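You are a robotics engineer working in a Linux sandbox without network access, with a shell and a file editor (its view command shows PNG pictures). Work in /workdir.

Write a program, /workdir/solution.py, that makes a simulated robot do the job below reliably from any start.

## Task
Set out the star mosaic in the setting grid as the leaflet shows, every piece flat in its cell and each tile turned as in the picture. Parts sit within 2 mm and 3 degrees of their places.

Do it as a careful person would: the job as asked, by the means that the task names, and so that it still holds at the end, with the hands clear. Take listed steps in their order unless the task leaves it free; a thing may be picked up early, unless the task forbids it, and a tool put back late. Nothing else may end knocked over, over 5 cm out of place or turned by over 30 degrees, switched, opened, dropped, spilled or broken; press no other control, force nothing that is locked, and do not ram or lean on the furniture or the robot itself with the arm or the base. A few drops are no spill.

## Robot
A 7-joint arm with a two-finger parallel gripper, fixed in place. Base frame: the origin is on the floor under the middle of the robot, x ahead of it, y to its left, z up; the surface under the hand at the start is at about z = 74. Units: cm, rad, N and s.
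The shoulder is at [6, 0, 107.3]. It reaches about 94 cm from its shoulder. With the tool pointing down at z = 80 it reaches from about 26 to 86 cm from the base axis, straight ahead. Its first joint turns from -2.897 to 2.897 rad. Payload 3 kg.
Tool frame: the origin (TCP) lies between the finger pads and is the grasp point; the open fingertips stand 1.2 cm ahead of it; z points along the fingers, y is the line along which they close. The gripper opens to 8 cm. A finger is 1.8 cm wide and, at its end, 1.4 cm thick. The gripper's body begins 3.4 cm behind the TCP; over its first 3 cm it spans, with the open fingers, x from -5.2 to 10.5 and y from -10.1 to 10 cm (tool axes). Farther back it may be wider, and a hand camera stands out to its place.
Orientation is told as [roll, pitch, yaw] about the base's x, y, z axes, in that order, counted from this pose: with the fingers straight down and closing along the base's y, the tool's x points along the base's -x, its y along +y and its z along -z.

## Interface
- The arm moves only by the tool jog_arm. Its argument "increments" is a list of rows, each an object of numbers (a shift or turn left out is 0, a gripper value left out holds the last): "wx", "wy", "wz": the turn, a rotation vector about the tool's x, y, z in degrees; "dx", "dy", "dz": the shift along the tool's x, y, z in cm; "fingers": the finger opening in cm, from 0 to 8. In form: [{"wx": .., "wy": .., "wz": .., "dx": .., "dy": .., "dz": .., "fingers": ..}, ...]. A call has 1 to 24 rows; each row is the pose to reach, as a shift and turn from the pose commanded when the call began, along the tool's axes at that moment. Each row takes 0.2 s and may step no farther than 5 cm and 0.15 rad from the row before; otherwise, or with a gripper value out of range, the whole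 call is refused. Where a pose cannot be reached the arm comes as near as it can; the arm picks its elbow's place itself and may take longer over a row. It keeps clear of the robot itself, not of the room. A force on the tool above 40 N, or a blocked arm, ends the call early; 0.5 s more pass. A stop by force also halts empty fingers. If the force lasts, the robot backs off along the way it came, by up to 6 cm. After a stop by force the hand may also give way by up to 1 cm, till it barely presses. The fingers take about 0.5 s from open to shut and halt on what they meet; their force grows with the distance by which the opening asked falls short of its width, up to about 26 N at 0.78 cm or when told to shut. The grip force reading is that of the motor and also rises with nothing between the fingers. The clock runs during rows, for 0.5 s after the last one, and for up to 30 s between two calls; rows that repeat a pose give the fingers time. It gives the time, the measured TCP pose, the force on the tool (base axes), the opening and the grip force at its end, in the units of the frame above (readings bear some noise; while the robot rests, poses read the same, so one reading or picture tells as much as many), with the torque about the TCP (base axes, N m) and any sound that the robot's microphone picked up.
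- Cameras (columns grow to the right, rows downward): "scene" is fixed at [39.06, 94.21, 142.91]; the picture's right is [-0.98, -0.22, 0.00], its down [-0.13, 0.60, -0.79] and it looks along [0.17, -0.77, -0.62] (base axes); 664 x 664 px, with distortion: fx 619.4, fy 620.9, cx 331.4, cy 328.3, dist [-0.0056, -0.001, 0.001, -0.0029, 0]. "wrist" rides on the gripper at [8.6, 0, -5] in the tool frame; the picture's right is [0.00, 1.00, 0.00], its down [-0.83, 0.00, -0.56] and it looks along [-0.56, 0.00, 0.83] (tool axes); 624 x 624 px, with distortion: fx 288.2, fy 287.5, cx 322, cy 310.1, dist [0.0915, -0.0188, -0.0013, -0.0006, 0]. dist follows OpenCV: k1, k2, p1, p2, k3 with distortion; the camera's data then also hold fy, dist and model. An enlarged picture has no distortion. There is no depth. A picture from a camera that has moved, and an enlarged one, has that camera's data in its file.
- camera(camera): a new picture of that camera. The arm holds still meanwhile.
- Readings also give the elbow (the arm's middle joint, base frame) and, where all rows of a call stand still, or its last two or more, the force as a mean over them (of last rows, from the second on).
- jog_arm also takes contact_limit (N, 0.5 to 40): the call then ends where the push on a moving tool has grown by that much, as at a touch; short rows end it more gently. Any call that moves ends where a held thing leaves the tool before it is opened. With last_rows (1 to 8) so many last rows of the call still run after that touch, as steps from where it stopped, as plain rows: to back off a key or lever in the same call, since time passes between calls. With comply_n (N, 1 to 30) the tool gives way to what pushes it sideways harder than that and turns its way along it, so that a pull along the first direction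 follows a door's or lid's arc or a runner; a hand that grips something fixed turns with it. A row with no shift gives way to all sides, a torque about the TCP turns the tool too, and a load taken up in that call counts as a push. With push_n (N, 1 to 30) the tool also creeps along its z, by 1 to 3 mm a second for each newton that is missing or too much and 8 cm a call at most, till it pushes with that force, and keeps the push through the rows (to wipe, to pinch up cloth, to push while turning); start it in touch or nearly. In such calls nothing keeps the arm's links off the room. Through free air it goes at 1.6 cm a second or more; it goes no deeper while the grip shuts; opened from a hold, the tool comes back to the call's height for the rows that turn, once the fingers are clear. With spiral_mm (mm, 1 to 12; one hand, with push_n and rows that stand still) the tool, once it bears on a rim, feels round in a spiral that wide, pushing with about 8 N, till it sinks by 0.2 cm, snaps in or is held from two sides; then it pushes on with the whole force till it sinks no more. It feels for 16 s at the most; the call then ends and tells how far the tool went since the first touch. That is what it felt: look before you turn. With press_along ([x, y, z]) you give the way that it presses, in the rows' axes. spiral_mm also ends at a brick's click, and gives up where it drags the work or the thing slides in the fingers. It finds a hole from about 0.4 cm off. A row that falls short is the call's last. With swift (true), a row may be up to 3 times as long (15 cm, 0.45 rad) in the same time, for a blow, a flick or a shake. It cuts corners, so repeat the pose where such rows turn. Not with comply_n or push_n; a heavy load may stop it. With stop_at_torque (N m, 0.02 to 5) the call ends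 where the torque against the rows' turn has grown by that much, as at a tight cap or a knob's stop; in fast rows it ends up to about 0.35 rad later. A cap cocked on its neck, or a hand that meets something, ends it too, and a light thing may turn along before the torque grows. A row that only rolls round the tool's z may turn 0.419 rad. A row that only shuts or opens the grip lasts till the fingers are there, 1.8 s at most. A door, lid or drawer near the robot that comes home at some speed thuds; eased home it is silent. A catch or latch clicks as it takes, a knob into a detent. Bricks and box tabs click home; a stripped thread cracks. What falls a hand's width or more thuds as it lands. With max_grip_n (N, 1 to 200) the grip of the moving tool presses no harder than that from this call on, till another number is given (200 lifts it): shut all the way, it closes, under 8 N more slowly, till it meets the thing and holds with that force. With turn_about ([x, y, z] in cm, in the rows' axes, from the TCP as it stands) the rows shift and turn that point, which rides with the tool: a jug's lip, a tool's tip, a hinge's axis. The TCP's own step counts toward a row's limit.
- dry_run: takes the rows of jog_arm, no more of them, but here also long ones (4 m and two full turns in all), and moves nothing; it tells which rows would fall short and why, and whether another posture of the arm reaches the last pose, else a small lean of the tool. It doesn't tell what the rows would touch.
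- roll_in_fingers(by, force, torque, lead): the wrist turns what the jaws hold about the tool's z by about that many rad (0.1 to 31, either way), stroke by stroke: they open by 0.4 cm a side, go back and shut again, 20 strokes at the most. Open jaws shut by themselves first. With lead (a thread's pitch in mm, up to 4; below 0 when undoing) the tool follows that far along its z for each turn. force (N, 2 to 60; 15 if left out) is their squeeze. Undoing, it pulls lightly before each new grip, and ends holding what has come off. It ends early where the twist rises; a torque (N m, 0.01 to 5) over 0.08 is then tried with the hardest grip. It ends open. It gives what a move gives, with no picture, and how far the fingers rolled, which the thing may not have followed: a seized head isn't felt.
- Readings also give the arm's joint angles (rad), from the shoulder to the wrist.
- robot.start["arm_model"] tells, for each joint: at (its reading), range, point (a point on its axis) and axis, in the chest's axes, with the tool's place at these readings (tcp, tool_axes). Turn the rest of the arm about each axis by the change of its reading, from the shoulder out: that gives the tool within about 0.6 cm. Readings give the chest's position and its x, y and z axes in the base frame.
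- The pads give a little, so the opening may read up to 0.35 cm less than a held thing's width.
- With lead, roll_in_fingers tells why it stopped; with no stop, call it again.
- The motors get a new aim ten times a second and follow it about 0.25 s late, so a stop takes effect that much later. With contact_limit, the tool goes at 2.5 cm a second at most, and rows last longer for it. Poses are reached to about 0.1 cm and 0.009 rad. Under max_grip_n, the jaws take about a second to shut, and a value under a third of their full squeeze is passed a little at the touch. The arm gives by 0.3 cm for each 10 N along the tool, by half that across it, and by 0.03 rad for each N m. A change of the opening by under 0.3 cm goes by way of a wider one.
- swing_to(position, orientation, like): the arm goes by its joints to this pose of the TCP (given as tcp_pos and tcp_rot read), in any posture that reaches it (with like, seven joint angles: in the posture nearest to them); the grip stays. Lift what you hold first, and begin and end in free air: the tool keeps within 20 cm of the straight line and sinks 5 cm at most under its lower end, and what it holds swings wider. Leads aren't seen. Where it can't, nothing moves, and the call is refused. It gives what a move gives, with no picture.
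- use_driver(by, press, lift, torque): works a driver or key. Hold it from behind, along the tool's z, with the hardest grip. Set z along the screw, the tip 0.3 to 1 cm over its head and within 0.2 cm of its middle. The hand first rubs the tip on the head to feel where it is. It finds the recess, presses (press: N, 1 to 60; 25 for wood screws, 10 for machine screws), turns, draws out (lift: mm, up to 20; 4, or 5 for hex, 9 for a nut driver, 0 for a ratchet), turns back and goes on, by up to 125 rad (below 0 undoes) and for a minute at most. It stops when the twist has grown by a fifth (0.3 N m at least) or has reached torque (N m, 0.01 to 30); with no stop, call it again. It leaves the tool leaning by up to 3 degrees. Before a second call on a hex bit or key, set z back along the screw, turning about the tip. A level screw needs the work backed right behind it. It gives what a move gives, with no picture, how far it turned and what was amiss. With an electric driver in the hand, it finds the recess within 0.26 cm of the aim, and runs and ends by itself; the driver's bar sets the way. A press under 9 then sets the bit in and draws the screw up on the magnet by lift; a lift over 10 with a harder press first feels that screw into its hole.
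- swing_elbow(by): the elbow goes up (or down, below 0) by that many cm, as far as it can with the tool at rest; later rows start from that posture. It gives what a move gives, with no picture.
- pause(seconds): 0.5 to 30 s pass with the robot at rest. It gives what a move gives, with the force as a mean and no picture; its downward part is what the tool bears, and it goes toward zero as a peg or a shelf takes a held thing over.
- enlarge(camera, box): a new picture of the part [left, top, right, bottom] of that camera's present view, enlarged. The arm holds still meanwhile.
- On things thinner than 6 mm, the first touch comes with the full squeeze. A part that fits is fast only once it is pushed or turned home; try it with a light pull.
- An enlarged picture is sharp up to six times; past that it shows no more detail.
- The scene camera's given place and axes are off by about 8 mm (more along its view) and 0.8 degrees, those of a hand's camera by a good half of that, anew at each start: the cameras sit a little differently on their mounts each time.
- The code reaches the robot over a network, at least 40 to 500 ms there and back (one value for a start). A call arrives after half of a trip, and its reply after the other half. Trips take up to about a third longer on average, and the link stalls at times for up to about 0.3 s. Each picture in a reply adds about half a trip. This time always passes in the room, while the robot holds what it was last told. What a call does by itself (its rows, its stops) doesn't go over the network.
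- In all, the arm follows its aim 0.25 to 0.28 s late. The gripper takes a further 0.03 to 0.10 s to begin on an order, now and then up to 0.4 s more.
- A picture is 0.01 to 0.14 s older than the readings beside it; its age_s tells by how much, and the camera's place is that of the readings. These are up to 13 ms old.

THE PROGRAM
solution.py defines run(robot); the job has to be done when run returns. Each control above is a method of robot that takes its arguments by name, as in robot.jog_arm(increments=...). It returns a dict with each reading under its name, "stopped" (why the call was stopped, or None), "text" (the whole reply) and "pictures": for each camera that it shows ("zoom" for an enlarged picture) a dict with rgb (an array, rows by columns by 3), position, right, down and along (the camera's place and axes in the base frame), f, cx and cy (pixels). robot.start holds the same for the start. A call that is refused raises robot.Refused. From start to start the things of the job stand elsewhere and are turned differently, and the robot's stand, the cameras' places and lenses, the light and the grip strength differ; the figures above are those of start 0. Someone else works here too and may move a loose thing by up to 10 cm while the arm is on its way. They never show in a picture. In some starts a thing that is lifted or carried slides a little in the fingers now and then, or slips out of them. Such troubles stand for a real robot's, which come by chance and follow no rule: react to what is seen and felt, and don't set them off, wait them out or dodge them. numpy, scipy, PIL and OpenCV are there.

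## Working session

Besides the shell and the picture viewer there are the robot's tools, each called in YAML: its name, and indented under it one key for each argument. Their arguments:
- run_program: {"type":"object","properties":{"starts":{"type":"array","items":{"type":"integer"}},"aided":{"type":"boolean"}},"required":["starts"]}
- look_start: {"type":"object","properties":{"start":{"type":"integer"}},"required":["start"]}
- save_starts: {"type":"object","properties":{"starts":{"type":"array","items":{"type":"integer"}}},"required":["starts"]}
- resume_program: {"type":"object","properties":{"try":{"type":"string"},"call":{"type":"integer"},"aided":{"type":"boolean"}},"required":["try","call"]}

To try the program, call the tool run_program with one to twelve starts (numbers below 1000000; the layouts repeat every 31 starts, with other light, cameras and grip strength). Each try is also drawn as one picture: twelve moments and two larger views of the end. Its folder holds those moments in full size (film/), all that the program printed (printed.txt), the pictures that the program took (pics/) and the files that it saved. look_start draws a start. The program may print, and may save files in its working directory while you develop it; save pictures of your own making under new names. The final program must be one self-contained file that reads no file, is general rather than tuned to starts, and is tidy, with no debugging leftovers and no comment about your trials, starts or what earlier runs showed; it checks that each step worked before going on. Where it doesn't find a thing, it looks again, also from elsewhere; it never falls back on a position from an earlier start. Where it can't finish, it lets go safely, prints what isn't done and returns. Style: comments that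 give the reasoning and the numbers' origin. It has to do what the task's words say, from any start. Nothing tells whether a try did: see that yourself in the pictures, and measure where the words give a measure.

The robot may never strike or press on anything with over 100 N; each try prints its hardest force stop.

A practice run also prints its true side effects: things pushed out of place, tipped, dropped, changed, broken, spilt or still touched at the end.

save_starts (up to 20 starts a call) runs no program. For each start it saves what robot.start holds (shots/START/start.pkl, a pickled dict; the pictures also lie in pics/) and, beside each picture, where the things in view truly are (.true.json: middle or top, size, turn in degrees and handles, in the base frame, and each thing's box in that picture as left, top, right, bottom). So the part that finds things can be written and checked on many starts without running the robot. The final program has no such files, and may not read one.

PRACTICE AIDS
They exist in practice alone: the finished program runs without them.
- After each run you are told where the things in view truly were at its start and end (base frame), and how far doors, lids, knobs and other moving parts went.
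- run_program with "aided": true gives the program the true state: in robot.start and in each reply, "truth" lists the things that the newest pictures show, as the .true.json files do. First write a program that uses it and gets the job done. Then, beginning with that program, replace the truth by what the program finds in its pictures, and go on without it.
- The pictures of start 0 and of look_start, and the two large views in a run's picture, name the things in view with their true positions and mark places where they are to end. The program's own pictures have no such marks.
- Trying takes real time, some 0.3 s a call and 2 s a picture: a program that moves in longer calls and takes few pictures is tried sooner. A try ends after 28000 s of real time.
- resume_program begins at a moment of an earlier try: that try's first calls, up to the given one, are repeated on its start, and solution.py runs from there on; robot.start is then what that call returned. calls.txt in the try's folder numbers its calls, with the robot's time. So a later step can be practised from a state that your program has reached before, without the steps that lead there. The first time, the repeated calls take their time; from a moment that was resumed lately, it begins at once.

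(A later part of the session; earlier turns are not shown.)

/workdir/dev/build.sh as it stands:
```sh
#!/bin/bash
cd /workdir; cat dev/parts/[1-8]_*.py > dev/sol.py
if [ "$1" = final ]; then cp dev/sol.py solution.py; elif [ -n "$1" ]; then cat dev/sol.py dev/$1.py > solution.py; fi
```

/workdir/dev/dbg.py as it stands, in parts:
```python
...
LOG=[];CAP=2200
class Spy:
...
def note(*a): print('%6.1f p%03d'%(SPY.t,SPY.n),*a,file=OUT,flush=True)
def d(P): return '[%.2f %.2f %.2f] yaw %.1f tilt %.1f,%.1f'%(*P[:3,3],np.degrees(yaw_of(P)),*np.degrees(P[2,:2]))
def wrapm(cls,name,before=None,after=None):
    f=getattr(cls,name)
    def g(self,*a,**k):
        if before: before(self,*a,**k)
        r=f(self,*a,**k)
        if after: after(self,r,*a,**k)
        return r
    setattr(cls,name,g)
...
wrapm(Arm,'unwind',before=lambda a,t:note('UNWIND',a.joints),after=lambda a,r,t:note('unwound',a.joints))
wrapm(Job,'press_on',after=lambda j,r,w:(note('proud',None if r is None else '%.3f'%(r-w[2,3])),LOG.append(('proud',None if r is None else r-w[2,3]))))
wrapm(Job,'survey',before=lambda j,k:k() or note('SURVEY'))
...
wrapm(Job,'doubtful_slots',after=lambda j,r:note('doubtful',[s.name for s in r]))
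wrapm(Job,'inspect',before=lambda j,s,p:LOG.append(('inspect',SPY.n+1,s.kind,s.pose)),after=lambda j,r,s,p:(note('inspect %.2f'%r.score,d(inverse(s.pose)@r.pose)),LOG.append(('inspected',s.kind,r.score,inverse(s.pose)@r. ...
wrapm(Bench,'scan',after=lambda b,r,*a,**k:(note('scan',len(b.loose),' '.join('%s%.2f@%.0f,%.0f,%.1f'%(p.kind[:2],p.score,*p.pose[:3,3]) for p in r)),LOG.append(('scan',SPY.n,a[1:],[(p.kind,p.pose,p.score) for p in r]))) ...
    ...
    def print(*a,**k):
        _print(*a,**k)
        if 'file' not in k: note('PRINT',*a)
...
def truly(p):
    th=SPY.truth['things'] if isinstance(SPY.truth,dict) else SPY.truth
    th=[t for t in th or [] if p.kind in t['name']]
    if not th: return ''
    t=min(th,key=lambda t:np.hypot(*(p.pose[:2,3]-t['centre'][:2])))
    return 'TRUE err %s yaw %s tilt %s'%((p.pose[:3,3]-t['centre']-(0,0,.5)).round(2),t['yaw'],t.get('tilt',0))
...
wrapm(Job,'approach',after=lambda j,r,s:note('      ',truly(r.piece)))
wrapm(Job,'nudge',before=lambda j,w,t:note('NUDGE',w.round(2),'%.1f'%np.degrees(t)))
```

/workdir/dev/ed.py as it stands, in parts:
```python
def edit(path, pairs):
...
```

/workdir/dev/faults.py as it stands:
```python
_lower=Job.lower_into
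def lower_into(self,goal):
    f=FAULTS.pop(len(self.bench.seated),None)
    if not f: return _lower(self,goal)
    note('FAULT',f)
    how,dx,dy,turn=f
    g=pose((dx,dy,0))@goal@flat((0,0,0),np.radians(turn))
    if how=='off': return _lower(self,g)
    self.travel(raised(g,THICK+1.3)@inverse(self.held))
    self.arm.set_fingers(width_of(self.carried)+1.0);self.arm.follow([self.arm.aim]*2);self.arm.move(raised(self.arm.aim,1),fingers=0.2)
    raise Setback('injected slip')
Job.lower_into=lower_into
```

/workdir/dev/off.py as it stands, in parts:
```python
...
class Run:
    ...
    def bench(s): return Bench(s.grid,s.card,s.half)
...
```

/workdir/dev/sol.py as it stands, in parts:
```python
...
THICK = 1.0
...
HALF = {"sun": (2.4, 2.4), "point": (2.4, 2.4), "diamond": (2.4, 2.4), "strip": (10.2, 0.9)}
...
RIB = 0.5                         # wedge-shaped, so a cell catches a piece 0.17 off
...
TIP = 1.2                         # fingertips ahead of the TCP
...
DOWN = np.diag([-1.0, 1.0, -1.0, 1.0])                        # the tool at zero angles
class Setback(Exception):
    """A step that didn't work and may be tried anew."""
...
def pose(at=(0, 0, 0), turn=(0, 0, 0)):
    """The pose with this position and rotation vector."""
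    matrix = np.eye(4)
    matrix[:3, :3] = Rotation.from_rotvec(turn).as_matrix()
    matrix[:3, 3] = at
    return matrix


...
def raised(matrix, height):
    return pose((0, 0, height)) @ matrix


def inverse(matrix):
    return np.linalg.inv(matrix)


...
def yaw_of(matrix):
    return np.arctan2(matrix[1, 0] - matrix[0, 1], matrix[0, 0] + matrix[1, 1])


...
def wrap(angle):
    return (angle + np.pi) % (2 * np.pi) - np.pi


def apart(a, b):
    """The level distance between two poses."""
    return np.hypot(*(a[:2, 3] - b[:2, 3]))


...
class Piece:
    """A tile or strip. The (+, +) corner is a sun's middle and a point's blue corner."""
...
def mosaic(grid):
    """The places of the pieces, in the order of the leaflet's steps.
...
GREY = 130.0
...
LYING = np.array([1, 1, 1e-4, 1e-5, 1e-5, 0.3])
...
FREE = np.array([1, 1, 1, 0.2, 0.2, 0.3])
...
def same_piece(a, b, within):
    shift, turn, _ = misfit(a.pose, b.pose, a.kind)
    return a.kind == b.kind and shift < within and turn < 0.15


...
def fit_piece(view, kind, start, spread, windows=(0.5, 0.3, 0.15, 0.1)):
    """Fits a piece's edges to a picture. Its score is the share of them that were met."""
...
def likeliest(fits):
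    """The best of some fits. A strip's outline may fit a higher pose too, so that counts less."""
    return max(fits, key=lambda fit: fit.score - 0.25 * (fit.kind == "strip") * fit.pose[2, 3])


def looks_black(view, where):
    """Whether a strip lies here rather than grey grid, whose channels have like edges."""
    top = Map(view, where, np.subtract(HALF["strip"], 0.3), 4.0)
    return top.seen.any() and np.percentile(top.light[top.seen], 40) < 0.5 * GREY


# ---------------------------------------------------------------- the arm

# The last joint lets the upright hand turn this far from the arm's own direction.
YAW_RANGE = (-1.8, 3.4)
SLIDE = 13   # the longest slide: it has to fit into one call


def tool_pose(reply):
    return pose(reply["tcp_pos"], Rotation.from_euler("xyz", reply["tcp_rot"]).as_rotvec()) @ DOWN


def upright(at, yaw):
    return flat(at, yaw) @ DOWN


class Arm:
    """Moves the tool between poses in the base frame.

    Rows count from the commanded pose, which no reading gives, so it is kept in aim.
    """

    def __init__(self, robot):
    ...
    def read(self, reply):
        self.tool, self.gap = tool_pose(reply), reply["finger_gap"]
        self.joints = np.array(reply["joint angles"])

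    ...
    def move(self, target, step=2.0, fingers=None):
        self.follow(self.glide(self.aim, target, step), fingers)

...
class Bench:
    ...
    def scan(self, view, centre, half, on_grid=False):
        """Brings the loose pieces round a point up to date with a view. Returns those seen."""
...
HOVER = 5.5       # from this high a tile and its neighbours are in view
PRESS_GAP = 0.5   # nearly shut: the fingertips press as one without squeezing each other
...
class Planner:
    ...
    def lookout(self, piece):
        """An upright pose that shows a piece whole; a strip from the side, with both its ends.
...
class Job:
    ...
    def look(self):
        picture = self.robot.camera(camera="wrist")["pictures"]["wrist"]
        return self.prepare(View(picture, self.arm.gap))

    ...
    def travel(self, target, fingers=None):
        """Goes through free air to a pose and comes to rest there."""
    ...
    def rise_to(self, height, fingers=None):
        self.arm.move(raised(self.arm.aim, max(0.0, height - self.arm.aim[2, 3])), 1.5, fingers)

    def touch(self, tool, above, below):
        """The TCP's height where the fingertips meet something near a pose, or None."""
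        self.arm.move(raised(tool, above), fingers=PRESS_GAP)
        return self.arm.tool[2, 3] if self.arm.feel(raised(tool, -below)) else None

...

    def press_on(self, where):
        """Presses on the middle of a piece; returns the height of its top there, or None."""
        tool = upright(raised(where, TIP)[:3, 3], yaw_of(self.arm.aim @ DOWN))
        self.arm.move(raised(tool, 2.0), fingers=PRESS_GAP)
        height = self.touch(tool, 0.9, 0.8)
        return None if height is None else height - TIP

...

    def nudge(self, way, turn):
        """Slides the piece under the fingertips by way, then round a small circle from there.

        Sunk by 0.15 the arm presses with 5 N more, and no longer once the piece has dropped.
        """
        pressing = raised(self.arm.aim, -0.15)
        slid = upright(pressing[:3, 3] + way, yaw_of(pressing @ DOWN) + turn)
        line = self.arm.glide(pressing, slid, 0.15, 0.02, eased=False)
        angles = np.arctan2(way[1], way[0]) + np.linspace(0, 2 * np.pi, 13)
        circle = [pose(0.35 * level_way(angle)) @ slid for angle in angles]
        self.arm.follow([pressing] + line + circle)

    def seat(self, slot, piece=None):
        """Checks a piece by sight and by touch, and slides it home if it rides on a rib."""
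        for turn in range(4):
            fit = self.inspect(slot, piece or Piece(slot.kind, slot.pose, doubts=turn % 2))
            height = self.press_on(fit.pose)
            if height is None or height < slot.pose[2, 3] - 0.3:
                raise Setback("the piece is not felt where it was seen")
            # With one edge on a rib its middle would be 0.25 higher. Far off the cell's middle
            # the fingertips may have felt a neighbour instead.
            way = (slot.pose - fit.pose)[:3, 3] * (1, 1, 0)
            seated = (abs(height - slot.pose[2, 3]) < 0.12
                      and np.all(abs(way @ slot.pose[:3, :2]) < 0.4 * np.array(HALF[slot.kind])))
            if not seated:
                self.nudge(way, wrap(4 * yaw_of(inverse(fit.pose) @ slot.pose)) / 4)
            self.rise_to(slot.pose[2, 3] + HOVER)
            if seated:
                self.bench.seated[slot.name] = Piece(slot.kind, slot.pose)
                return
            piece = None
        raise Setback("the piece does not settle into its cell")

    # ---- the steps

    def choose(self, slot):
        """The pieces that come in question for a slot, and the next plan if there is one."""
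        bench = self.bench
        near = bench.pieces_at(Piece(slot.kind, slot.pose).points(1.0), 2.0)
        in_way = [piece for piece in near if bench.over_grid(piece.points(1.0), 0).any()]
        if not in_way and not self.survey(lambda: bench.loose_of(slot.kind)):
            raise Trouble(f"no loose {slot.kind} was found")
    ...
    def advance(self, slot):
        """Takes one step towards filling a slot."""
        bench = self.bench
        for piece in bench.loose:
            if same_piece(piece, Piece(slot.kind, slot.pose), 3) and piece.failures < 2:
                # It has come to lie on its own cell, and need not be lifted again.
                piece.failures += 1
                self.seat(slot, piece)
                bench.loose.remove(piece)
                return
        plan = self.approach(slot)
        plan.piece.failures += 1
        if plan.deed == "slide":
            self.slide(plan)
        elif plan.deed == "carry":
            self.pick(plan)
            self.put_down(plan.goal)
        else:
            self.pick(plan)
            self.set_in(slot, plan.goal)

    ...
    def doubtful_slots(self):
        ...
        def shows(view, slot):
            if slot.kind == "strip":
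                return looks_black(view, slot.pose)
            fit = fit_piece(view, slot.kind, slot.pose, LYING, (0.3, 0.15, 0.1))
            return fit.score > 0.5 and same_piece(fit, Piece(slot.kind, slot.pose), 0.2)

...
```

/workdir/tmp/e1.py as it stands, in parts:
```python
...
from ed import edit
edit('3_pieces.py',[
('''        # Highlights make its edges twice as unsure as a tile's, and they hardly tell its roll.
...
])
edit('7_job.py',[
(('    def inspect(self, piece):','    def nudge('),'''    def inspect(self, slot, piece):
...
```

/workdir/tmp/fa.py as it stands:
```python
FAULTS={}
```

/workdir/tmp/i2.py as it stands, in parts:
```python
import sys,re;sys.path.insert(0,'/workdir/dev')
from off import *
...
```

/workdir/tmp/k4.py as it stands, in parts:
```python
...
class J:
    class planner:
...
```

View /workdir/tmp/a.png

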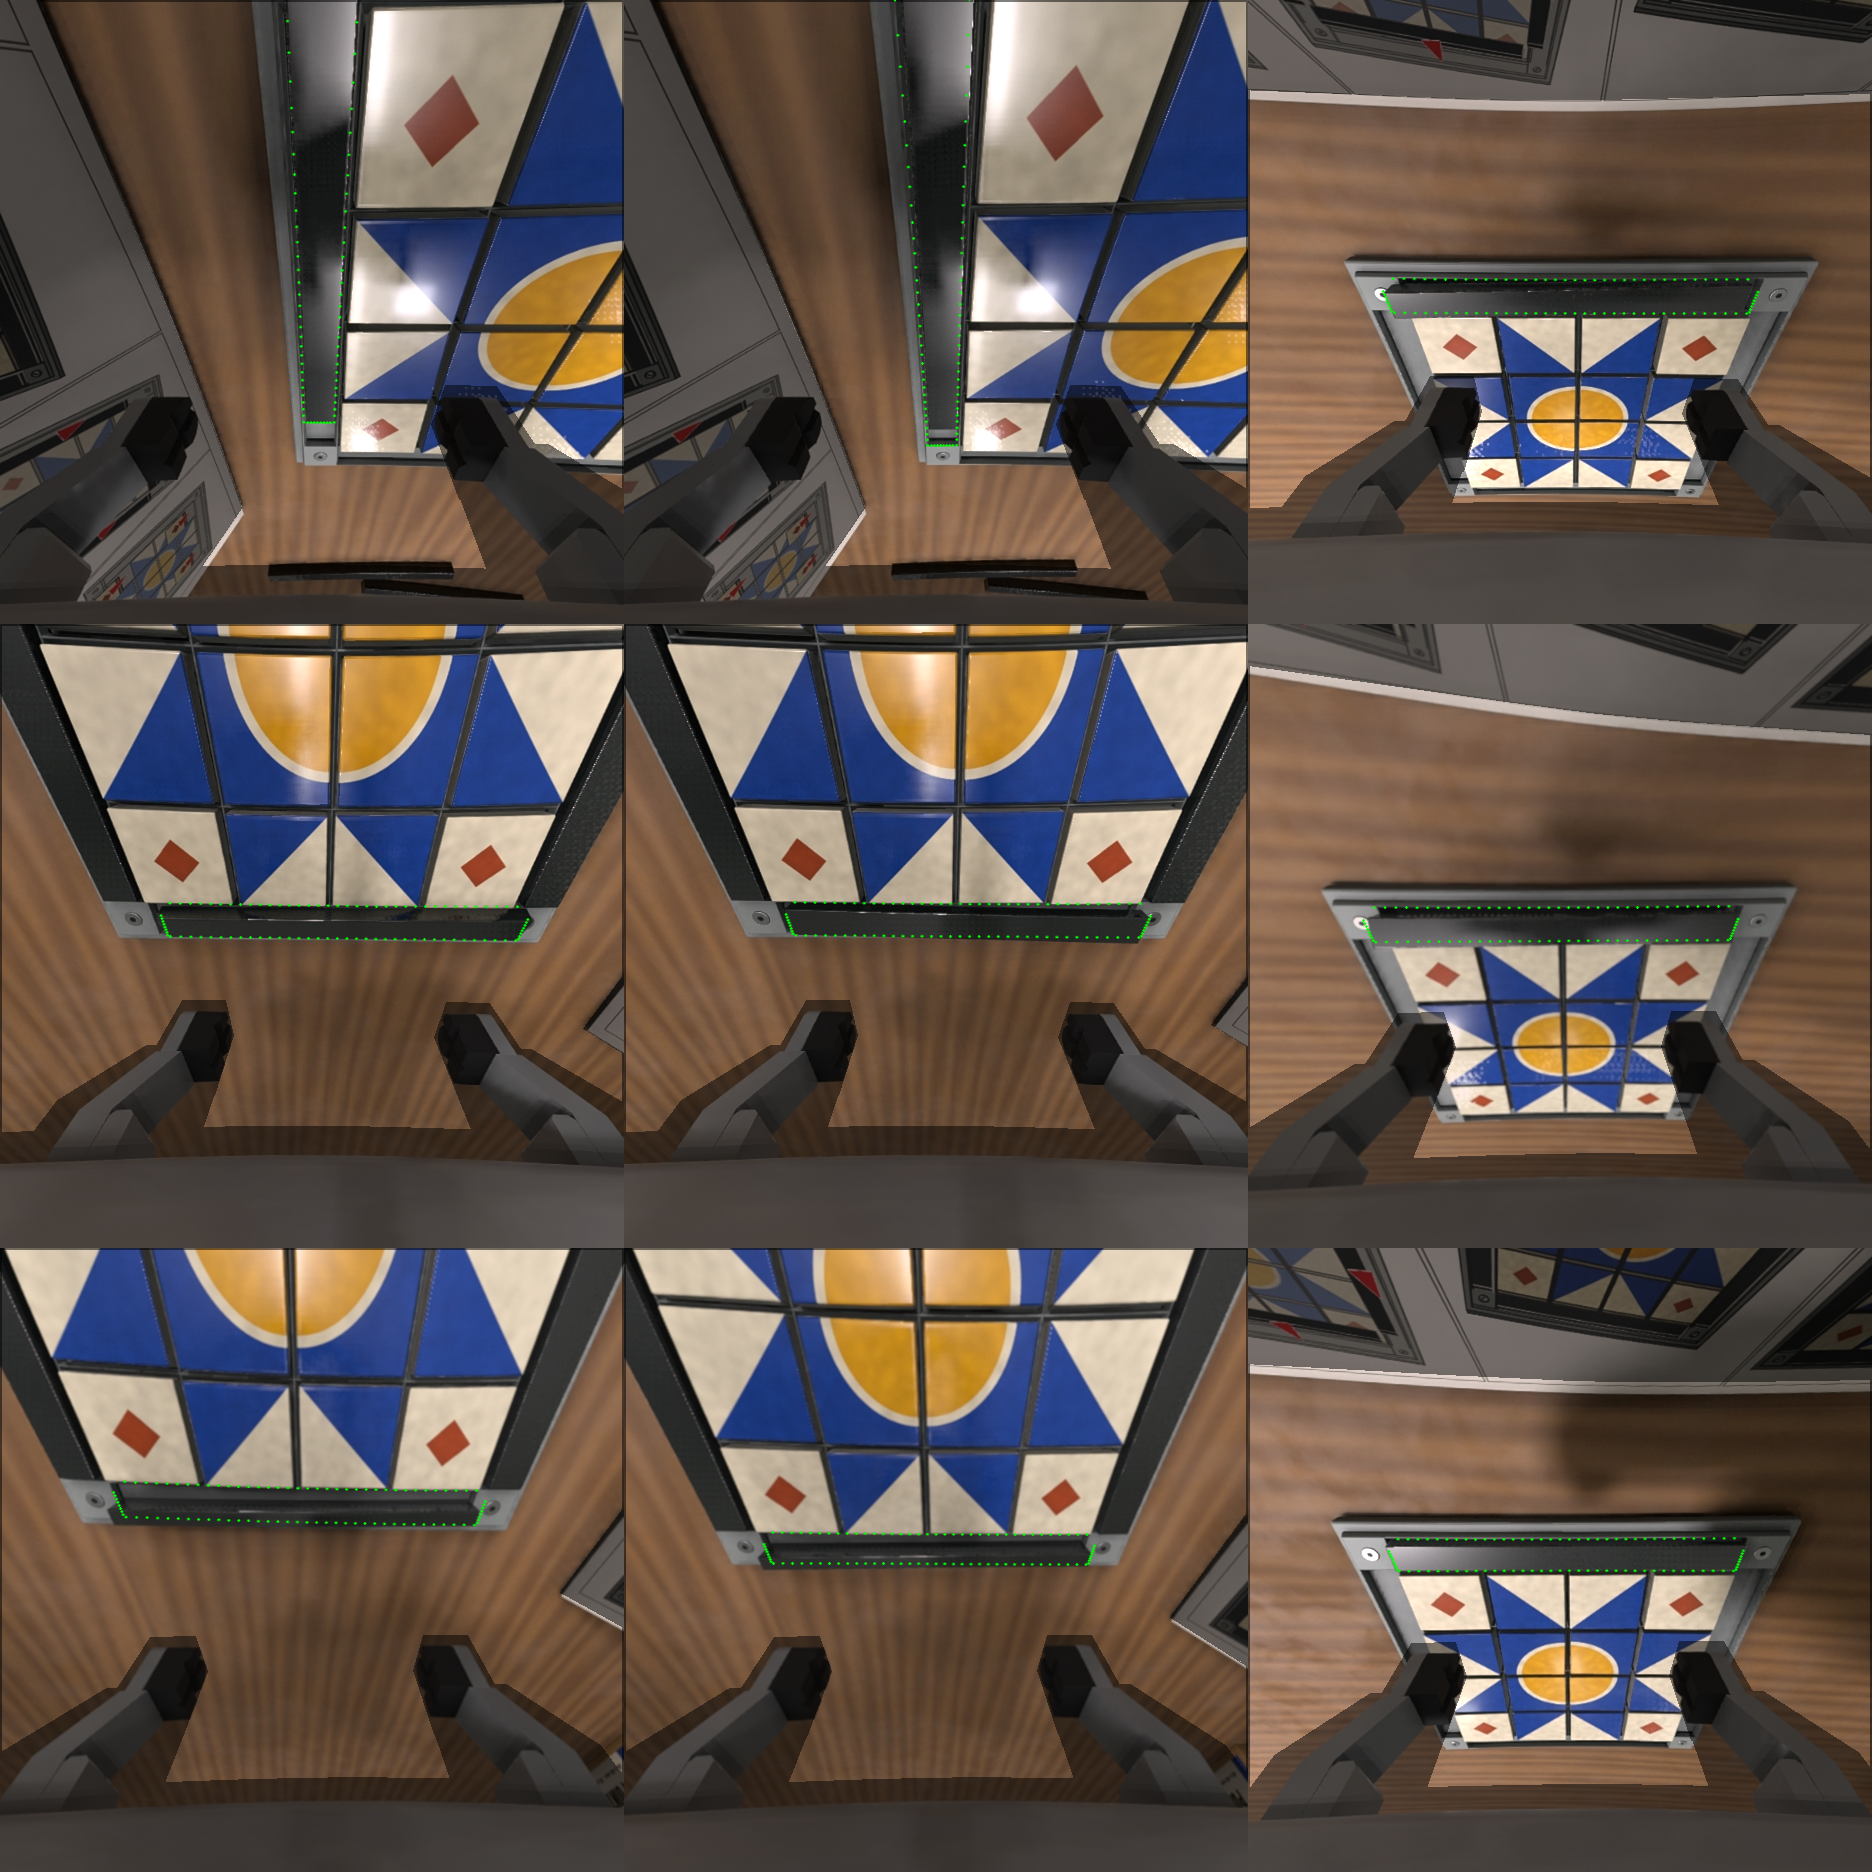

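```bash
cd /workdir; cat > tmp/e2.py <<'E'
import sys;sys.path.insert(0,'/workdir/dev')
from ed import edit
edit('3_pieces.py',[
('''    return top.seen.any() and np.percentile(top.light[top.seen], 40) < 0.5 * GREY
''','''    return top.seen.any() and np.percentile(top.light[top.seen], 40) < 0.5 * GREY


def fit_riding(view, slot, near, height):
    """The best fit of a piece that rides on its cell, or near a pose, at about this height."""
    shifts = np.arange(-3, 3.1, 0.6) if slot.kind == "strip" else (-0.5, 0, 0.5)
    places = [near] + [slot.pose @ pose((shift, 0, 0)) for shift in shifts]
    return likeliest(fit_piece(view, slot.kind, raised(where, height - where[2, 3]), FREE)
                     for where in places)


def find_at_cell(view, slot, near):
    """A slot's piece, seated there or riding on what is round the cell, or None."""
    fit = fit_piece(view, slot.kind, slot.pose, LYING, (0.3, 0.15, 0.1))
    if fit.score < 0.75 or apart(fit.pose, slot.pose) > 0.12:
        level = slot.pose[2, 3]
        riding = fit_riding(view, slot, near, np.clip(near[2, 3], level + RIB / 2, level + THICK))
        fit = riding if riding.score > fit.score + 0.1 else fit
    if fit.score > 0.45 and same_piece(fit, slot, 3.5):
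        return fit
    if slot.kind == "strip" and looks_black(view, slot.pose):
        return Piece(slot.kind, slot.pose)   # its edges are lost in shadow: touch has to tell
    return None
'''),
])
edit('7_job.py',[
(('    def press_on(self, where):','    def nudge('),'''    def press_on(self, where, level):
        """Presses on the middle of a piece. Returns the height of its top, unless below level."""
        tool = upright(raised(where, TIP)[:3, 3], yaw_of(self.arm.aim @ DOWN))
        self.arm.move(raised(tool, 2.0), fingers=PRESS_GAP)
        height = self.touch(tool, 0.9, where[2, 3] - level + 0.8)
        return None if height is None or height - TIP < level - 0.3 else height - TIP

'''),
(('    def seat(self, slot, piece=None):','    # ---- the steps'),'''    def seat(self, slot, piece=None):
        """Checks a piece by sight and by touch, and slides it home if it rides on a rib."""
        level = slot.pose[2, 3]
        for turn in range(4):
            if turn or not piece:
                piece = Piece(slot.kind, slot.pose, doubts=turn % 2)
            self.rise_to(piece.pose[2, 3] + 2.5)
            self.travel(self.planner.lookout(piece), 8)
            view = self.look()
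            fit = find_at_cell(view, slot, piece.pose)
            height = fit and self.press_on(fit.pose, level)
            if not height:
                raise Setback(f"the piece is not {'felt' if fit else 'seen'} at its cell")
            # With one edge on a rib its middle would be 0.25 higher. Far off the cell's middle
            # the fingertips may have felt a neighbour instead.
            offset = (inverse(slot.pose) @ fit.pose)[:2, 3]
            if abs(height - level) < 0.12 and np.all(abs(offset) < 0.4 * np.array(HALF[slot.kind])):
                self.bench.seated[slot.name] = Piece(slot.kind, slot.pose)
                self.rise_to(level + HOVER)
                return
            felt = fit_riding(view, slot, fit.pose, height)
            self.nudge((felt if felt.score > 0.45 else fit).pose, slot.pose)
            self.rise_to(level + HOVER)
        raise Setback("the piece does not settle into its cell")

'''),
(('    def nudge(self, way, turn):','        line = self.arm.glide'),'''    def nudge(self, where, goal):
        """Slides the piece under the fingertips to its goal, then round a small circle there.

        Sunk by 0.15 the arm presses with 5 N more, and no longer once the piece has dropped.
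        """
        way, turn = (goal - where)[:3, 3] * (1, 1, 0), wrap(4 * yaw_of(inverse(where) @ goal)) / 4
        pressing = raised(self.arm.aim, -0.15)
        slid = upright(pressing[:3, 3] + way, yaw_of(pressing @ DOWN) + turn)
'''),
('''same_piece(piece, Piece(slot.kind, slot.pose), 3) and piece.failures < 2''','''same_piece(piece, slot, 3) and piece.failures < 2'''),
('''same_piece(fit, Piece(slot.kind, slot.pose), 0.2)''','''same_piece(fit, slot, 0.2)'''),
])
s=open('/workdir/dev/dbg.py').read()
L=[l for l in s.split('\n') if "wrapm(Job,'inspect'" not in l and "wrapm(Job,'nudge'" not in l and "wrapm(Job,'press_on'" not in l]
s='\n'.join(L)+'''
_fac=find_at_cell
def find_at_cell(v,s,near):
    r=_fac(v,s,near);LOG.append(('inspect',SPY.n,s.kind,near))
    if r: note('inspect %.2f'%r.score,d(inverse(s.pose)@r.pose));note('      ',truly(r))
    return r
wrapm(Job,'press_on',after=lambda j,r,w,l:(note('proud',None if r is None else '%.3f'%(r-l)),LOG.append(('proud',None if r is None else r-l))))
wrapm(Job,'nudge',before=lambda j,w,g:note('NUDGE from',d(inverse(g)@w)))
'''
open('/workdir/dev/dbg.py','w').write(s)
E
python tmp/e2.py; dev/build.sh; awk 'length>100' dev/sol.py; cat > tmp/k6.py <<'E'
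import sys;sys.path.insert(0,'/workdir/dev')
from off import *
r=Run('016_start48');slots=mosaic(r.grid)
for n in (78,80,82,85,86,87,95,97,99,100,101):
    b=r.bench();b.seated={s.name:Piece(s.kind,s.pose) for s in slots[:18]};b.loose=[Piece('strip',slots[18].pose,doubts=1)]
    t=time.time();f=b.scan(r.view(n),slots[18].pose[:3,3],16,True)
    print(n,['%.2f %s'%(p.score,d(inverse(slots[18].pose)@p.pose)) for p in f if apart(p.pose,slots[18].pose)<4],'%.1fs'%(time.time()-t))
E
python tmp/k6.py; cat tmp/i2.py
```

```text
78 ['0.61 [-1.06 -0.84 0.75] yaw -175.1 tilt 0.8,0.0'] 3.7s
80 [] 4.6s
82 ['0.93 [-0.85 0.14 0.50] yaw 0.7 tilt 0.0,0.0'] 2.5s
85 ['0.77 [-0.48 -0.31 0.71] yaw 0.5 tilt -0.8,-0.0'] 4.4s
86 ['0.98 [-0.60 0.25 0.70] yaw 0.0 tilt -0.8,0.0'] 4.5s
87 [] 4.2s
95 [] 4.5s
97 ['0.61 [-1.15 -0.90 0.78] yaw -175.5 tilt 0.5,0.0'] 4.3s
99 ['0.73 [-0.96 0.26 0.50] yaw -0.1 tilt 0.0,0.0'] 4.5s
100 ['0.67 [-0.51 -0.30 0.70] yaw 0.7 tilt -1.0,-0.0'] 4.0s
101 ['0.69 [-0.99 -0.09 0.37] yaw -0.0 tilt -0.1,0.0'] 3.8s
import sys,re;sys.path.insert(0,'/workdir/dev')
from off import *
r=Run('013');S=mosaic(r.grid)
cur={};k=-1
for l in open(r.dir+'/trace.txt'):
    if '=====' in l: k+=1
    m=re.search(r' p(\d+) scan',l)
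    if m: cur[int(m.group(1))]=k
lo,hi=map(int,sys.argv[1:3])
for e in r.log:
    if e[0]=='scan' and lo<=e[1]<=hi and cur.get(e[1],-1)>=0:
        n=e[1];b=r.bench()
        for s in S[:cur[n]]: b.seated[s.name]=Piece(s.kind,s.pose)
        if not b.over_grid(np.array(e[2][0]),14): continue
        t=time.time();F=b.scan(r.view(n),e[2][0],e[2][1],True)
        out=[]
        for f in F:
            if not b.over_grid(f.points(1.0),0).any(): continue
            T=[p for p in r.truth[n] if p.kind==f.kind and apart(p.pose,f.pose)<1.5 and not b.is_seated(p,r.view(n))]
            out.append('%s%.2f@%.1f,%.1f,%.1f'%(f.kind[:2],f.score,*f.pose[:3,3])+(' OK%s'%(f.pose-T[0].pose)[:3,3].round(1) if T else ' PHANTOM'))
        miss=[p for p in r.truth[n] if b.over_grid(p.points(1.0),0).any() and p.pose[2,3]>75.9 and not any(apart(p.pose,f.pose)<1.5 for f in F)]
        print(n,cur[n],'%.1fs'%(time.time()-t),*out,*['MISS %s@%.0f,%.0f'%(p.kind,*p.pose[:2,3]) for p in miss])
```

```bash
cd /workdir; echo "FAULTS={16:('off',0,0.8,0),18:('off',0.1,-1.6,0)}" > tmp/fa.py; dev/build.sh dbg; cat tmp/fa.py dev/faults.py >> solution.py; python -c "import ast;ast.parse(open('solution.py').read())"
```

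```text
(no output)
```

run_program:
  starts: [39,48,49,50,62,66,71,75]
  aided: true

```text
start 39: the program ran to its end; ended at 1290 s after 555 calls; force stops 0; side effects: none; picture: runs/017_start39/film.png
truly, at the start (base frame, cm): sun mosaic tile middle [49.4, 29.4, 74.5], turned 6.0 degrees; point mosaic tile middle [53.6, -17.7, 74.5], turned 76.0 degrees; point mosaic tile middle [66.0, 29.7, 74.5], turned 90.0 degrees; diamond mosaic tile middle [83.8, 39.9, 74.5], turned -103.0 degrees; border strip middle [75.3, 53.3, 74.5], turned 6.0 degrees; sun mosaic tile middle [65.1, -10.8, 74.5], turned 37.0 degrees; point mosaic tile middle [66.0, 37.9, 74.5], turned 109.0 degrees; point mosaic tile middle [55.0, -8.8, 74.5], turned 180.0 degrees; diamond mosaic tile middle [46.6, 19.9, 74.5], turned 14.0 degrees; border strip middle [71.4, 47.7, 74.5], turned 5.0 degrees; sun mosaic tile middle [81.6, 28.7, 74.5], turned 85.0 degrees; point mosaic tile middle [80.5, -11.8, 74.5], turned -177.0 degrees; point mosaic tile middle [61.6, -21.3, 74.5], turned 94.0 degrees; diamond mosaic tile middle [73.3, -8.2, 74.5], turned -86.0 degrees; border strip middle [76.4, -26.0, 74.5], turned -9.0 degrees; sun mosaic tile middle [91.9, -14.9, 74.5], turned 127.0 degrees
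truly, at the end (base frame, cm): sun mosaic tile middle [70.8, 12.6, 75.3], turned 0.0 degrees; point mosaic tile middle [60.4, 7.4, 75.3], turned 90.0 degrees; point mosaic tile middle [65.6, 17.9, 75.3], turned 0.0 degrees; diamond mosaic tile middle [76.0, 2.3, 75.3], turned -90.0 degrees; border strip middle [68.2, -1.4, 75.3], turned 0.0 degrees; sun mosaic tile middle [65.6, 12.7, 75.3], turned 90.0 degrees; point mosaic tile middle [70.8, 17.8, 75.3], turned 90.0 degrees; point mosaic tile middle [70.8, 2.2, 75.3], turned 180.0 degrees; diamond mosaic tile middle [60.4, 17.8, 75.3], turned 0.0 degrees; border strip middle [68.2, 21.5, 75.3], turned 0.0 degrees; sun mosaic tile middle [65.6, 7.4, 75.3], turned -180.0 degrees; point mosaic tile middle [65.6, 2.2, 75.3], turned -90.0 degrees; point mosaic tile middle [60.4, 12.7, 75.3], turned -180.0 degrees; diamond mosaic tile middle [76.0, 17.8, 75.3], turned -90.0 degrees; border strip middle [79.7, 10.0, 75.3], turned 90.0 degrees; sun mosaic tile middle [70.8, 7.5, 75.3], turned -90.0 degrees
step 4, point 3: stopped in row 12: the held thing left the tool; the commanded pose is now the measured one
The mosaic is set out.
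robot time 1290.1 cpu 129 pics 90

start 48: the program ran to its end; ended at 1180 s after 593 calls; force stops 0; side effects: none; picture: runs/017_start48/film.png
truly, at the start (base frame, cm): sun mosaic tile middle [42.6, 33.4, 74.5], turned -1.0 degrees; point mosaic tile middle [46.9, -9.6, 74.5], turned 72.0 degrees; point mosaic tile middle [64.7, 29.2, 74.5], turned 73.0 degrees; diamond mosaic tile middle [83.3, 39.7, 74.5], turned -74.0 degrees; border strip middle [59.1, 51.0, 74.5], turned -6.0 degrees; sun mosaic tile middle [66.1, -9.9, 74.5], turned 10.0 degrees; point mosaic tile middle [64.0, 37.6, 74.5], turned 95.0 degrees; point mosaic tile middle [54.7, -12.8, 74.5], turned 178.0 degrees; diamond mosaic tile middle [50.1, 24.9, 74.5], turned -24.0 degrees; border strip middle [65.5, 44.7, 74.5], turned -6.0 degrees; sun mosaic tile middle [80.2, 32.1, 74.5], turned 96.0 degrees; point mosaic tile middle [80.1, -9.2, 74.5], turned -173.0 degrees; point mosaic tile middle [63.2, -19.4, 74.5], turned 78.0 degrees; diamond mosaic tile middle [73.1, -9.1, 74.5], turned -89.0 degrees; border strip middle [66.8, -25.9, 74.5], turned -3.0 degrees; sun mosaic tile middle [85.6, -20.0, 74.5], turned 75.0 degrees
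truly, at the end (base frame, cm): sun mosaic tile middle [70.8, 12.6, 75.3], turned 0.0 degrees; point mosaic tile middle [70.8, 2.2, 75.3], turned -180.0 degrees; point mosaic tile middle [65.6, 17.8, 75.3], turned 0.0 degrees; diamond mosaic tile middle [76.0, 2.2, 75.3], turned -91.0 degrees; border strip middle [56.7, 10.0, 75.3], turned -90.0 degrees; sun mosaic tile middle [65.6, 12.6, 75.3], turned 90.0 degrees; point mosaic tile middle [60.4, 7.4, 75.3], turned 90.0 degrees; point mosaic tile middle [70.8, 17.8, 75.3], turned 90.0 degrees; diamond mosaic tile middle [60.4, 17.8, 75.3], turned 0.0 degrees; border strip middle [68.2, 21.5, 75.3], turned 0.0 degrees; sun mosaic tile middle [65.6, 7.4, 75.3], turned 180.0 degrees; point mosaic tile middle [60.4, 12.6, 75.3], turned -180.0 degrees; point mosaic tile middle [76.0, 7.4, 75.3], turned 0.0 degrees; diamond mosaic tile middle [76.0, 17.8, 75.3], turned -90.0 degrees; border strip middle [79.7, 10.0, 75.3], turned 90.0 degrees; sun mosaic tile middle [70.8, 7.4, 75.3], turned -90.0 degrees
step 2, sun 1: stopped in row 17: the held thing left the tool; the commanded pose is now the measured one
step 2, sun 4: stopped in row 17: the held thing left the tool; the commanded pose is now the measured one
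step 2, sun 4: stopped in row 5: the held thing left the tool; the commanded pose is now the measured one
step 2, sun 4: stopped in row 5: the held thing left the tool; the commanded pose is now the measured one
step 3, point 2: the fingers did not close on the piece's width
step 4, point 2: stopped in row 17: the held thing left the tool; the commanded pose is now the measured one
step 4, point 4: stopped in row 5: the held thing left the tool; the commanded pose is now the measured one
The mosaic is set out.
robot time 1180.1 cpu 165 pics 97

start 49: the program ran to its end; ended at 1396 s after 620 calls; force stops 0; side effects: none; picture: runs/017_start49/film.png
truly, at the start (base frame, cm): sun mosaic tile middle [44.5, 27.0, 74.5], turned -8.0 degrees; point mosaic tile middle [47.5, -6.2, 74.5], turned 90.0 degrees; point mosaic tile middle [63.9, 31.9, 74.5], turned 87.0 degrees; diamond mosaic tile middle [81.3, 38.1, 74.5], turned -77.0 degrees; border strip middle [58.2, 50.6, 74.5], turned -4.0 degrees; sun mosaic tile middle [64.3, -11.3, 74.5], turned 1.0 degrees; point mosaic tile middle [64.7, 38.4, 74.5], turned 89.0 degrees; point mosaic tile middle [44.1, 1.7, 74.5], turned 167.0 degrees; diamond mosaic tile middle [51.8, 31.0, 74.5], turned 18.0 degrees; border strip middle [76.5, 44.7, 74.5], turned 8.0 degrees; sun mosaic tile middle [80.3, 29.9, 74.5], turned 85.0 degrees; point mosaic tile middle [80.9, -11.1, 74.5], turned -180.0 degrees; point mosaic tile middle [53.6, -16.6, 74.5], turned 58.0 degrees; diamond mosaic tile middle [72.7, -10.7, 74.5], turned -78.0 degrees; border strip middle [65.8, -25.8, 74.5], turned -11.0 degrees; sun mosaic tile middle [85.6, -20.2, 74.5], turned 117.0 degrees
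truly, at the end (base frame, cm): sun mosaic tile middle [70.8, 12.6, 75.3], turned 0.0 degrees; point mosaic tile middle [70.8, 2.2, 75.3], turned -180.0 degrees; point mosaic tile middle [70.8, 17.8, 75.3], turned 90.0 degrees; diamond mosaic tile middle [81.3, 38.1, 74.5], turned -77.0 degrees; border strip middle [58.2, 50.6, 74.5], turned -4.0 degrees; sun mosaic tile middle [65.6, 12.6, 75.3], turned 90.0 degrees; point mosaic tile middle [60.4, 12.6, 75.3], turned 180.0 degrees; point mosaic tile middle [60.4, 7.4, 75.3], turned 90.0 degrees; diamond mosaic tile middle [51.8, 31.0, 74.5], turned 18.0 degrees; border strip middle [76.5, 44.7, 74.5], turned 8.0 degrees; sun mosaic tile middle [65.6, 7.4, 75.3], turned -180.0 degrees; point mosaic tile middle [76.0, 7.4, 75.3], turned 0.0 degrees; point mosaic tile middle [65.6, 17.8, 75.3], turned 0.0 degrees; diamond mosaic tile middle [72.7, -10.7, 74.5], turned -78.0 degrees; border strip middle [65.8, -25.8, 74.5], turned -11.0 degrees; sun mosaic tile middle [70.8, 7.4, 75.3], turned -90.0 degrees
step 4, point 1: stopped in row 15: the held thing left the tool; the commanded pose is now the measured one
step 4, point 1: the piece is not seen at its cell
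step 4, point 1: the fingers did not close on the piece's width
step 4, point 4: the fingers did not close on the piece's width
step 4, point 4: the fingers did not close on the piece's width
step 4, point 4: the fingers did not close on the piece's width
step 4, point 4: the fingers did not close on the piece's width
step 4, point 4: the fingers did not close on the piece's width
step 4, point 4: the fingers did not close on the piece's width
step 4, point 4: the fingers did not close on the piece's width
step 4, point 4: the fingers did not close on the piece's width
step 4, point 4: the fingers did not close on the piece's width
step 4, point 4: the fingers did not close on the piece's width
step 4, point 4: the fingers did not close on the piece's width
step 4, point 4: the fingers did not close on the piece's width
step 4, point 4: the fingers did not close on the piece's width
step 4, point 4: the fingers did not close on the piece's width
step 4, point 4: the fingers did not close on the piece's width
step 4, point 4: the fingers did not close on the piece's width
Not done (Trouble('step 4, point 4 did not succeed')): step 4, point 4; step 5, diamond 1; step 5, diamond 2; step 5, diamond 3; step 5, diamond 4; step 6, strip 1; step 6, strip 2; step 6, strip 3; step 6, strip 4
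robot time 1396.3 cpu 341 pics 121

start 50: the program ran to its end; ended at 1115 s after 529 calls; force stops 0; side effects: none; picture: runs/017_start50/film.png
truly, at the start (base frame, cm): sun mosaic tile middle [54.3, 37.7, 74.5], turned 18.0 degrees; point mosaic tile middle [55.1, -17.6, 74.5], turned 66.0 degrees; point mosaic tile middle [64.7, 30.1, 74.5], turned 48.0 degrees; diamond mosaic tile middle [83.9, 38.8, 74.5], turned -107.0 degrees; border strip middle [69.7, 54.5, 74.5], turned 6.0 degrees; sun mosaic tile middle [63.6, -10.8, 74.5], turned -3.0 degrees; point mosaic tile middle [62.8, 41.2, 74.5], turned 74.0 degrees; point mosaic tile middle [44.9, 0.6, 74.5], turned 161.0 degrees; diamond mosaic tile middle [54.9, 27.9, 74.5], turned 6.0 degrees; border strip middle [62.0, 48.3, 74.5], turned 2.0 degrees; sun mosaic tile middle [80.5, 28.5, 74.5], turned 84.0 degrees; point mosaic tile middle [81.6, -10.8, 74.5], turned 168.0 degrees; point mosaic tile middle [65.1, -19.0, 74.5], turned 86.0 degrees; diamond mosaic tile middle [71.6, -10.1, 74.5], turned -71.0 degrees; border strip middle [62.2, -26.4, 74.5], turned -5.0 degrees; sun mosaic tile middle [84.7, -20.3, 74.5], turned 101.0 degrees
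truly, at the end (base frame, cm): sun mosaic tile middle [65.6, 12.6, 75.3], turned 90.0 degrees; point mosaic tile middle [70.8, 2.2, 75.3], turned -180.0 degrees; point mosaic tile middle [76.0, 12.6, 75.3], turned -90.0 degrees; diamond mosaic tile middle [76.0, 2.2, 75.3], turned -90.0 degrees; border strip middle [68.2, -1.5, 75.3], turned 0.0 degrees; sun mosaic tile middle [70.8, 12.6, 75.3], turned 0.0 degrees; point mosaic tile middle [70.8, 17.8, 75.3], turned 90.0 degrees; point mosaic tile middle [60.4, 7.4, 75.3], turned 90.0 degrees; diamond mosaic tile middle [60.4, 17.8, 75.3], turned 0.0 degrees; border strip middle [68.2, 21.5, 75.3], turned 0.0 degrees; sun mosaic tile middle [65.6, 7.4, 75.3], turned -180.0 degrees; point mosaic tile middle [60.4, 12.6, 75.3], turned 180.0 degrees; point mosaic tile middle [76.0, 7.4, 75.3], turned 0.0 degrees; diamond mosaic tile middle [76.0, 17.8, 75.3], turned -90.0 degrees; border strip middle [79.7, 10.0, 75.3], turned 90.0 degrees; sun mosaic tile middle [70.8, 7.4, 75.3], turned -90.0 degrees
step 6, strip 2: the piece is not felt at its cell
step 6, strip 2: the piece is not felt at its cell
The mosaic is set out.
robot time 1115.2 cpu 103 pics 85

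start 62: the program ran to its end; ended at 1005 s after 511 calls; force stops 0; side effects: none; picture: runs/017_start62/film.png
truly, at the start (base frame, cm): sun mosaic tile middle [55.5, 39.5, 74.5], turned -4.0 degrees; point mosaic tile middle [48.1, -5.6, 74.5], turned 64.0 degrees; point mosaic tile middle [62.7, 30.3, 74.5], turned 89.0 degrees; diamond mosaic tile middle [81.4, 38.1, 74.5], turned -97.0 degrees; border strip middle [73.4, 53.8, 74.5], turned 3.0 degrees; sun mosaic tile middle [64.3, -8.8, 74.5], turned 15.0 degrees; point mosaic tile middle [64.7, 37.8, 74.5], turned 92.0 degrees; point mosaic tile middle [56.4, -7.9, 74.5], turned -175.0 degrees; diamond mosaic tile middle [45.8, 20.0, 74.5], turned 25.0 degrees; border strip middle [71.5, 44.2, 74.5], turned 5.0 degrees; sun mosaic tile middle [79.9, 28.6, 74.5], turned 96.0 degrees; point mosaic tile middle [82.7, -11.0, 74.5], turned 162.0 degrees; point mosaic tile middle [60.9, -17.0, 74.5], turned 73.0 degrees; diamond mosaic tile middle [74.8, -11.2, 74.5], turned -93.0 degrees; border strip middle [67.4, -25.1, 74.5], turned 0.0 degrees; sun mosaic tile middle [85.0, -19.1, 74.5], turned 90.0 degrees
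truly, at the end (base frame, cm): sun mosaic tile middle [70.8, 12.7, 75.3], turned 0.0 degrees; point mosaic tile middle [70.8, 2.2, 75.3], turned -180.0 degrees; point mosaic tile middle [65.6, 17.8, 75.3], turned 0.0 degrees; diamond mosaic tile middle [76.0, 2.2, 75.3], turned -90.0 degrees; border strip middle [68.2, -1.5, 75.3], turned 0.0 degrees; sun mosaic tile middle [65.6, 12.6, 75.3], turned 90.0 degrees; point mosaic tile middle [60.4, 12.6, 75.3], turned -180.0 degrees; point mosaic tile middle [60.4, 7.4, 75.3], turned 90.0 degrees; diamond mosaic tile middle [60.4, 17.8, 75.3], turned 0.0 degrees; border strip middle [68.2, 21.5, 75.3], turned 0.0 degrees; sun mosaic tile middle [65.6, 7.5, 75.3], turned -180.0 degrees; point mosaic tile middle [65.6, 2.2, 75.3], turned -90.0 degrees; point mosaic tile middle [70.8, 17.9, 75.3], turned 90.0 degrees; diamond mosaic tile middle [60.4, 2.2, 75.3], turned -90.0 degrees; border strip middle [56.7, 10.0, 75.3], turned 90.0 degrees; sun mosaic tile middle [70.8, 7.5, 75.3], turned -90.0 degrees
The mosaic is set out.
robot time 1005.0 cpu 104 pics 83

start 66: the program ran to its end; ended at 1132 s after 549 calls; force stops 0; side effects: none; picture: runs/017_start66/film.png
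truly, at the start (base frame, cm): sun mosaic tile middle [46.1, 36.3, 74.5], turned 28.0 degrees; point mosaic tile middle [51.7, -20.6, 74.5], turned 95.0 degrees; point mosaic tile middle [64.3, 31.2, 74.5], turned 112.0 degrees; diamond mosaic tile middle [84.8, 37.6, 74.5], turned -82.0 degrees; border strip middle [74.4, 51.1, 74.5], turned -3.0 degrees; sun mosaic tile middle [63.9, -11.0, 74.5], turned -13.0 degrees; point mosaic tile middle [62.1, 39.3, 74.5], turned 85.0 degrees; point mosaic tile middle [46.8, 1.5, 74.5], turned 164.0 degrees; diamond mosaic tile middle [48.7, 20.8, 74.5], turned 0.0 degrees; border strip middle [66.8, 45.6, 74.5], turned -7.0 degrees; sun mosaic tile middle [81.5, 28.1, 74.5], turned 86.0 degrees; point mosaic tile middle [80.1, -11.6, 74.5], turned 171.0 degrees; point mosaic tile middle [63.7, -18.7, 74.5], turned 90.0 degrees; diamond mosaic tile middle [72.6, -8.7, 74.5], turned -100.0 degrees; border strip middle [61.0, -27.5, 74.5], turned -3.0 degrees; sun mosaic tile middle [87.5, -15.8, 74.5], turned 98.0 degrees
truly, at the end (base frame, cm): sun mosaic tile middle [65.6, 12.6, 75.3], turned 90.0 degrees; point mosaic tile middle [60.4, 12.6, 75.3], turned -180.0 degrees; point mosaic tile middle [70.8, 2.2, 75.3], turned -180.0 degrees; diamond mosaic tile middle [76.0, 2.2, 75.3], turned -90.0 degrees; border strip middle [68.2, -1.5, 75.3], turned 0.0 degrees; sun mosaic tile middle [70.8, 12.6, 75.3], turned 0.0 degrees; point mosaic tile middle [70.8, 17.8, 75.3], turned 90.0 degrees; point mosaic tile middle [60.4, 7.4, 75.3], turned 90.0 degrees; diamond mosaic tile middle [60.4, 17.8, 75.3], turned 0.0 degrees; border strip middle [68.2, 21.5, 75.3], turned 0.0 degrees; sun mosaic tile middle [65.6,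 7.4, 75.3], turned -180.0 degrees; point mosaic tile middle [65.6, 2.2, 75.3], turned -90.0 degrees; point mosaic tile middle [76.0, 7.4, 75.3], turned 0.0 degrees; diamond mosaic tile middle [76.0, 17.8, 75.3], turned -90.0 degrees; border strip middle [79.7, 10.0, 75.3], turned 90.0 degrees; sun mosaic tile middle [70.8, 7.4, 75.3], turned -90.0 degrees
step 3, point 1: stopped in row 10: the held thing left the tool; the commanded pose is now the measured one
The mosaic is set out.
robot time 1131.7 cpu 121 pics 86

start 71: the program ran to its end; ended at 1354 s after 636 calls; force stops 0; side effects: none; picture: runs/017_start71/film.png
truly, at the start (base frame, cm): sun mosaic tile middle [54.3, -13.5, 74.5], turned -57.0 degrees; point mosaic tile middle [27.2, -39.2, 74.5], turned 70.0 degrees; point mosaic tile middle [67.7, -24.9, 74.5], turned 54.0 degrees; diamond mosaic tile middle [88.2, -27.3, 74.5], turned -121.0 degrees; border strip middle [92.5, -17.6, 74.5], turned -42.0 degrees; sun mosaic tile middle [38.0, -52.5, 74.5], turned -33.0 degrees; point mosaic tile middle [66.2, -11.1, 74.5], turned 27.0 degrees; point mosaic tile middle [30.4, -48.1, 74.5], turned 125.0 degrees; diamond mosaic tile middle [45.6, -21.4, 74.5], turned -50.0 degrees; border strip middle [77.4, -14.0, 74.5], turned -43.0 degrees; sun mosaic tile middle [80.5, -35.6, 74.5], turned 69.0 degrees; point mosaic tile middle [50.6, -65.3, 74.5], turned 113.0 degrees; point mosaic tile middle [33.9, -58.8, 74.5], turned 54.0 degrees; diamond mosaic tile middle [43.6, -58.2, 74.5], turned -121.0 degrees; border strip middle [28.2, -63.3, 74.5], turned -44.0 degrees; sun mosaic tile middle [44.7, -74.8, 74.5], turned 41.0 degrees
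truly, at the end (base frame, cm): sun mosaic tile middle [59.0, -41.2, 75.3], turned -45.0 degrees; point mosaic tile middle [47.9, -37.4, 75.3], turned 45.0 degrees; point mosaic tile middle [59.0, -33.8, 75.3], turned -45.0 degrees; diamond mosaic tile middle [55.3, -52.2, 75.3], turned -134.0 degrees; border strip middle [47.2, -49.3, 75.3], turned -45.0 degrees; sun mosaic tile middle [55.3, -37.5, 75.3], turned 45.0 degrees; point mosaic tile middle [51.6, -33.8, 75.3], turned 135.0 degrees; point mosaic tile middle [62.6, -37.5, 75.3], turned 45.0 degrees; diamond mosaic tile middle [66.3, -41.2, 75.3], turned -45.0 degrees; border strip middle [63.4, -49.4, 75.3], turned -135.0 degrees; sun mosaic tile middle [55.3, -44.8, 75.3], turned -135.0 degrees; point mosaic tile middle [48.0, -44.9, 75.3], turned -135.0 degrees; point mosaic tile middle [51.6, -48.5, 75.3], turned 135.0 degrees; diamond mosaic tile middle [55.3, -30.2, 75.3], turned -135.0 degrees; border strip middle [63.4, -33.0, 75.3], turned 135.0 degrees; sun mosaic tile middle [51.6, -41.2, 75.3], turned 135.0 degrees
step 6, strip 1: the piece does not go down into its cell
step 6, strip 1: the piece is not felt at its cell
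step 6, strip 3: the piece does not go down into its cell
step 6, strip 3: the piece is not felt at its cell
The mosaic is set out.
robot time 1354.1 cpu 161 pics 105

start 75: the program ran to its end; ended at 1113 s after 563 calls; force stops 0; side effects: none; picture: runs/017_start75/film.png
truly, at the start (base frame, cm): sun mosaic tile middle [52.8, 38.6, 74.5], turned -30.0 degrees; point mosaic tile middle [47.7, -16.5, 74.5], turned 55.0 degrees; point mosaic tile middle [65.3, 29.0, 74.5], turned 90.0 degrees; diamond mosaic tile middle [81.0, 41.6, 74.5], turned -75.0 degrees; border strip middle [63.7, 55.5, 74.5], turned 7.0 degrees; sun mosaic tile middle [64.5, -9.8, 74.5], turned -7.0 degrees; point mosaic tile middle [63.8, 38.0, 74.5], turned 78.0 degrees; point mosaic tile middle [54.3, -7.4, 74.5], turned 170.0 degrees; diamond mosaic tile middle [58.5, 27.9, 74.5], turned -5.0 degrees; border strip middle [56.6, 48.1, 74.5], turned 7.0 degrees; sun mosaic tile middle [80.5, 29.2, 74.5], turned 103.0 degrees; point mosaic tile middle [79.9, -11.8, 74.5], turned -180.0 degrees; point mosaic tile middle [64.6, -17.7, 74.5], turned 122.0 degrees; diamond mosaic tile middle [72.6, -10.8, 74.5], turned -94.0 degrees; border strip middle [71.9, -25.8, 74.5], turned -3.0 degrees; sun mosaic tile middle [85.2, -20.2, 74.5], turned 98.0 degrees
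truly, at the end (base frame, cm): sun mosaic tile middle [65.6, 12.6, 75.3], turned 90.0 degrees; point mosaic tile middle [65.6, 17.8, 75.3], turned 0.0 degrees; point mosaic tile middle [76.0, 7.4, 75.3], turned 0.0 degrees; diamond mosaic tile middle [76.0, 2.2, 75.3], turned -90.0 degrees; border strip middle [56.7, 10.0, 75.3], turned 90.0 degrees; sun mosaic tile middle [70.8, 12.6, 75.3], turned 0.0 degrees; point mosaic tile middle [70.8, 17.8, 75.3], turned 90.0 degrees; point mosaic tile middle [60.4, 7.4, 75.3], turned 90.0 degrees; diamond mosaic tile middle [60.4, 2.2, 75.3], turned 0.0 degrees; border strip middle [68.2, 21.5, 75.3], turned 0.0 degrees; sun mosaic tile middle [65.6, 7.4, 75.3], turned -180.0 degrees; point mosaic tile middle [76.0, 12.6, 75.3], turned -90.0 degrees; point mosaic tile middle [70.8, 2.2, 75.3], turned 180.0 degrees; diamond mosaic tile middle [76.0, 17.8, 75.3], turned -90.0 degrees; border strip middle [79.7, 10.0, 75.3], turned -90.0 degrees; sun mosaic tile middle [70.8, 7.4, 75.3], turned -90.0 degrees
step 5, diamond 3: the piece is not in the fingers as expected
step 5, diamond 3: the piece is not seen at its cell
step 5, diamond 3: the piece is not in the fingers as expected
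step 5, diamond 3: the piece is not seen at its cell
The mosaic is set out.
robot time 1113.2 cpu 110 pics 94
```

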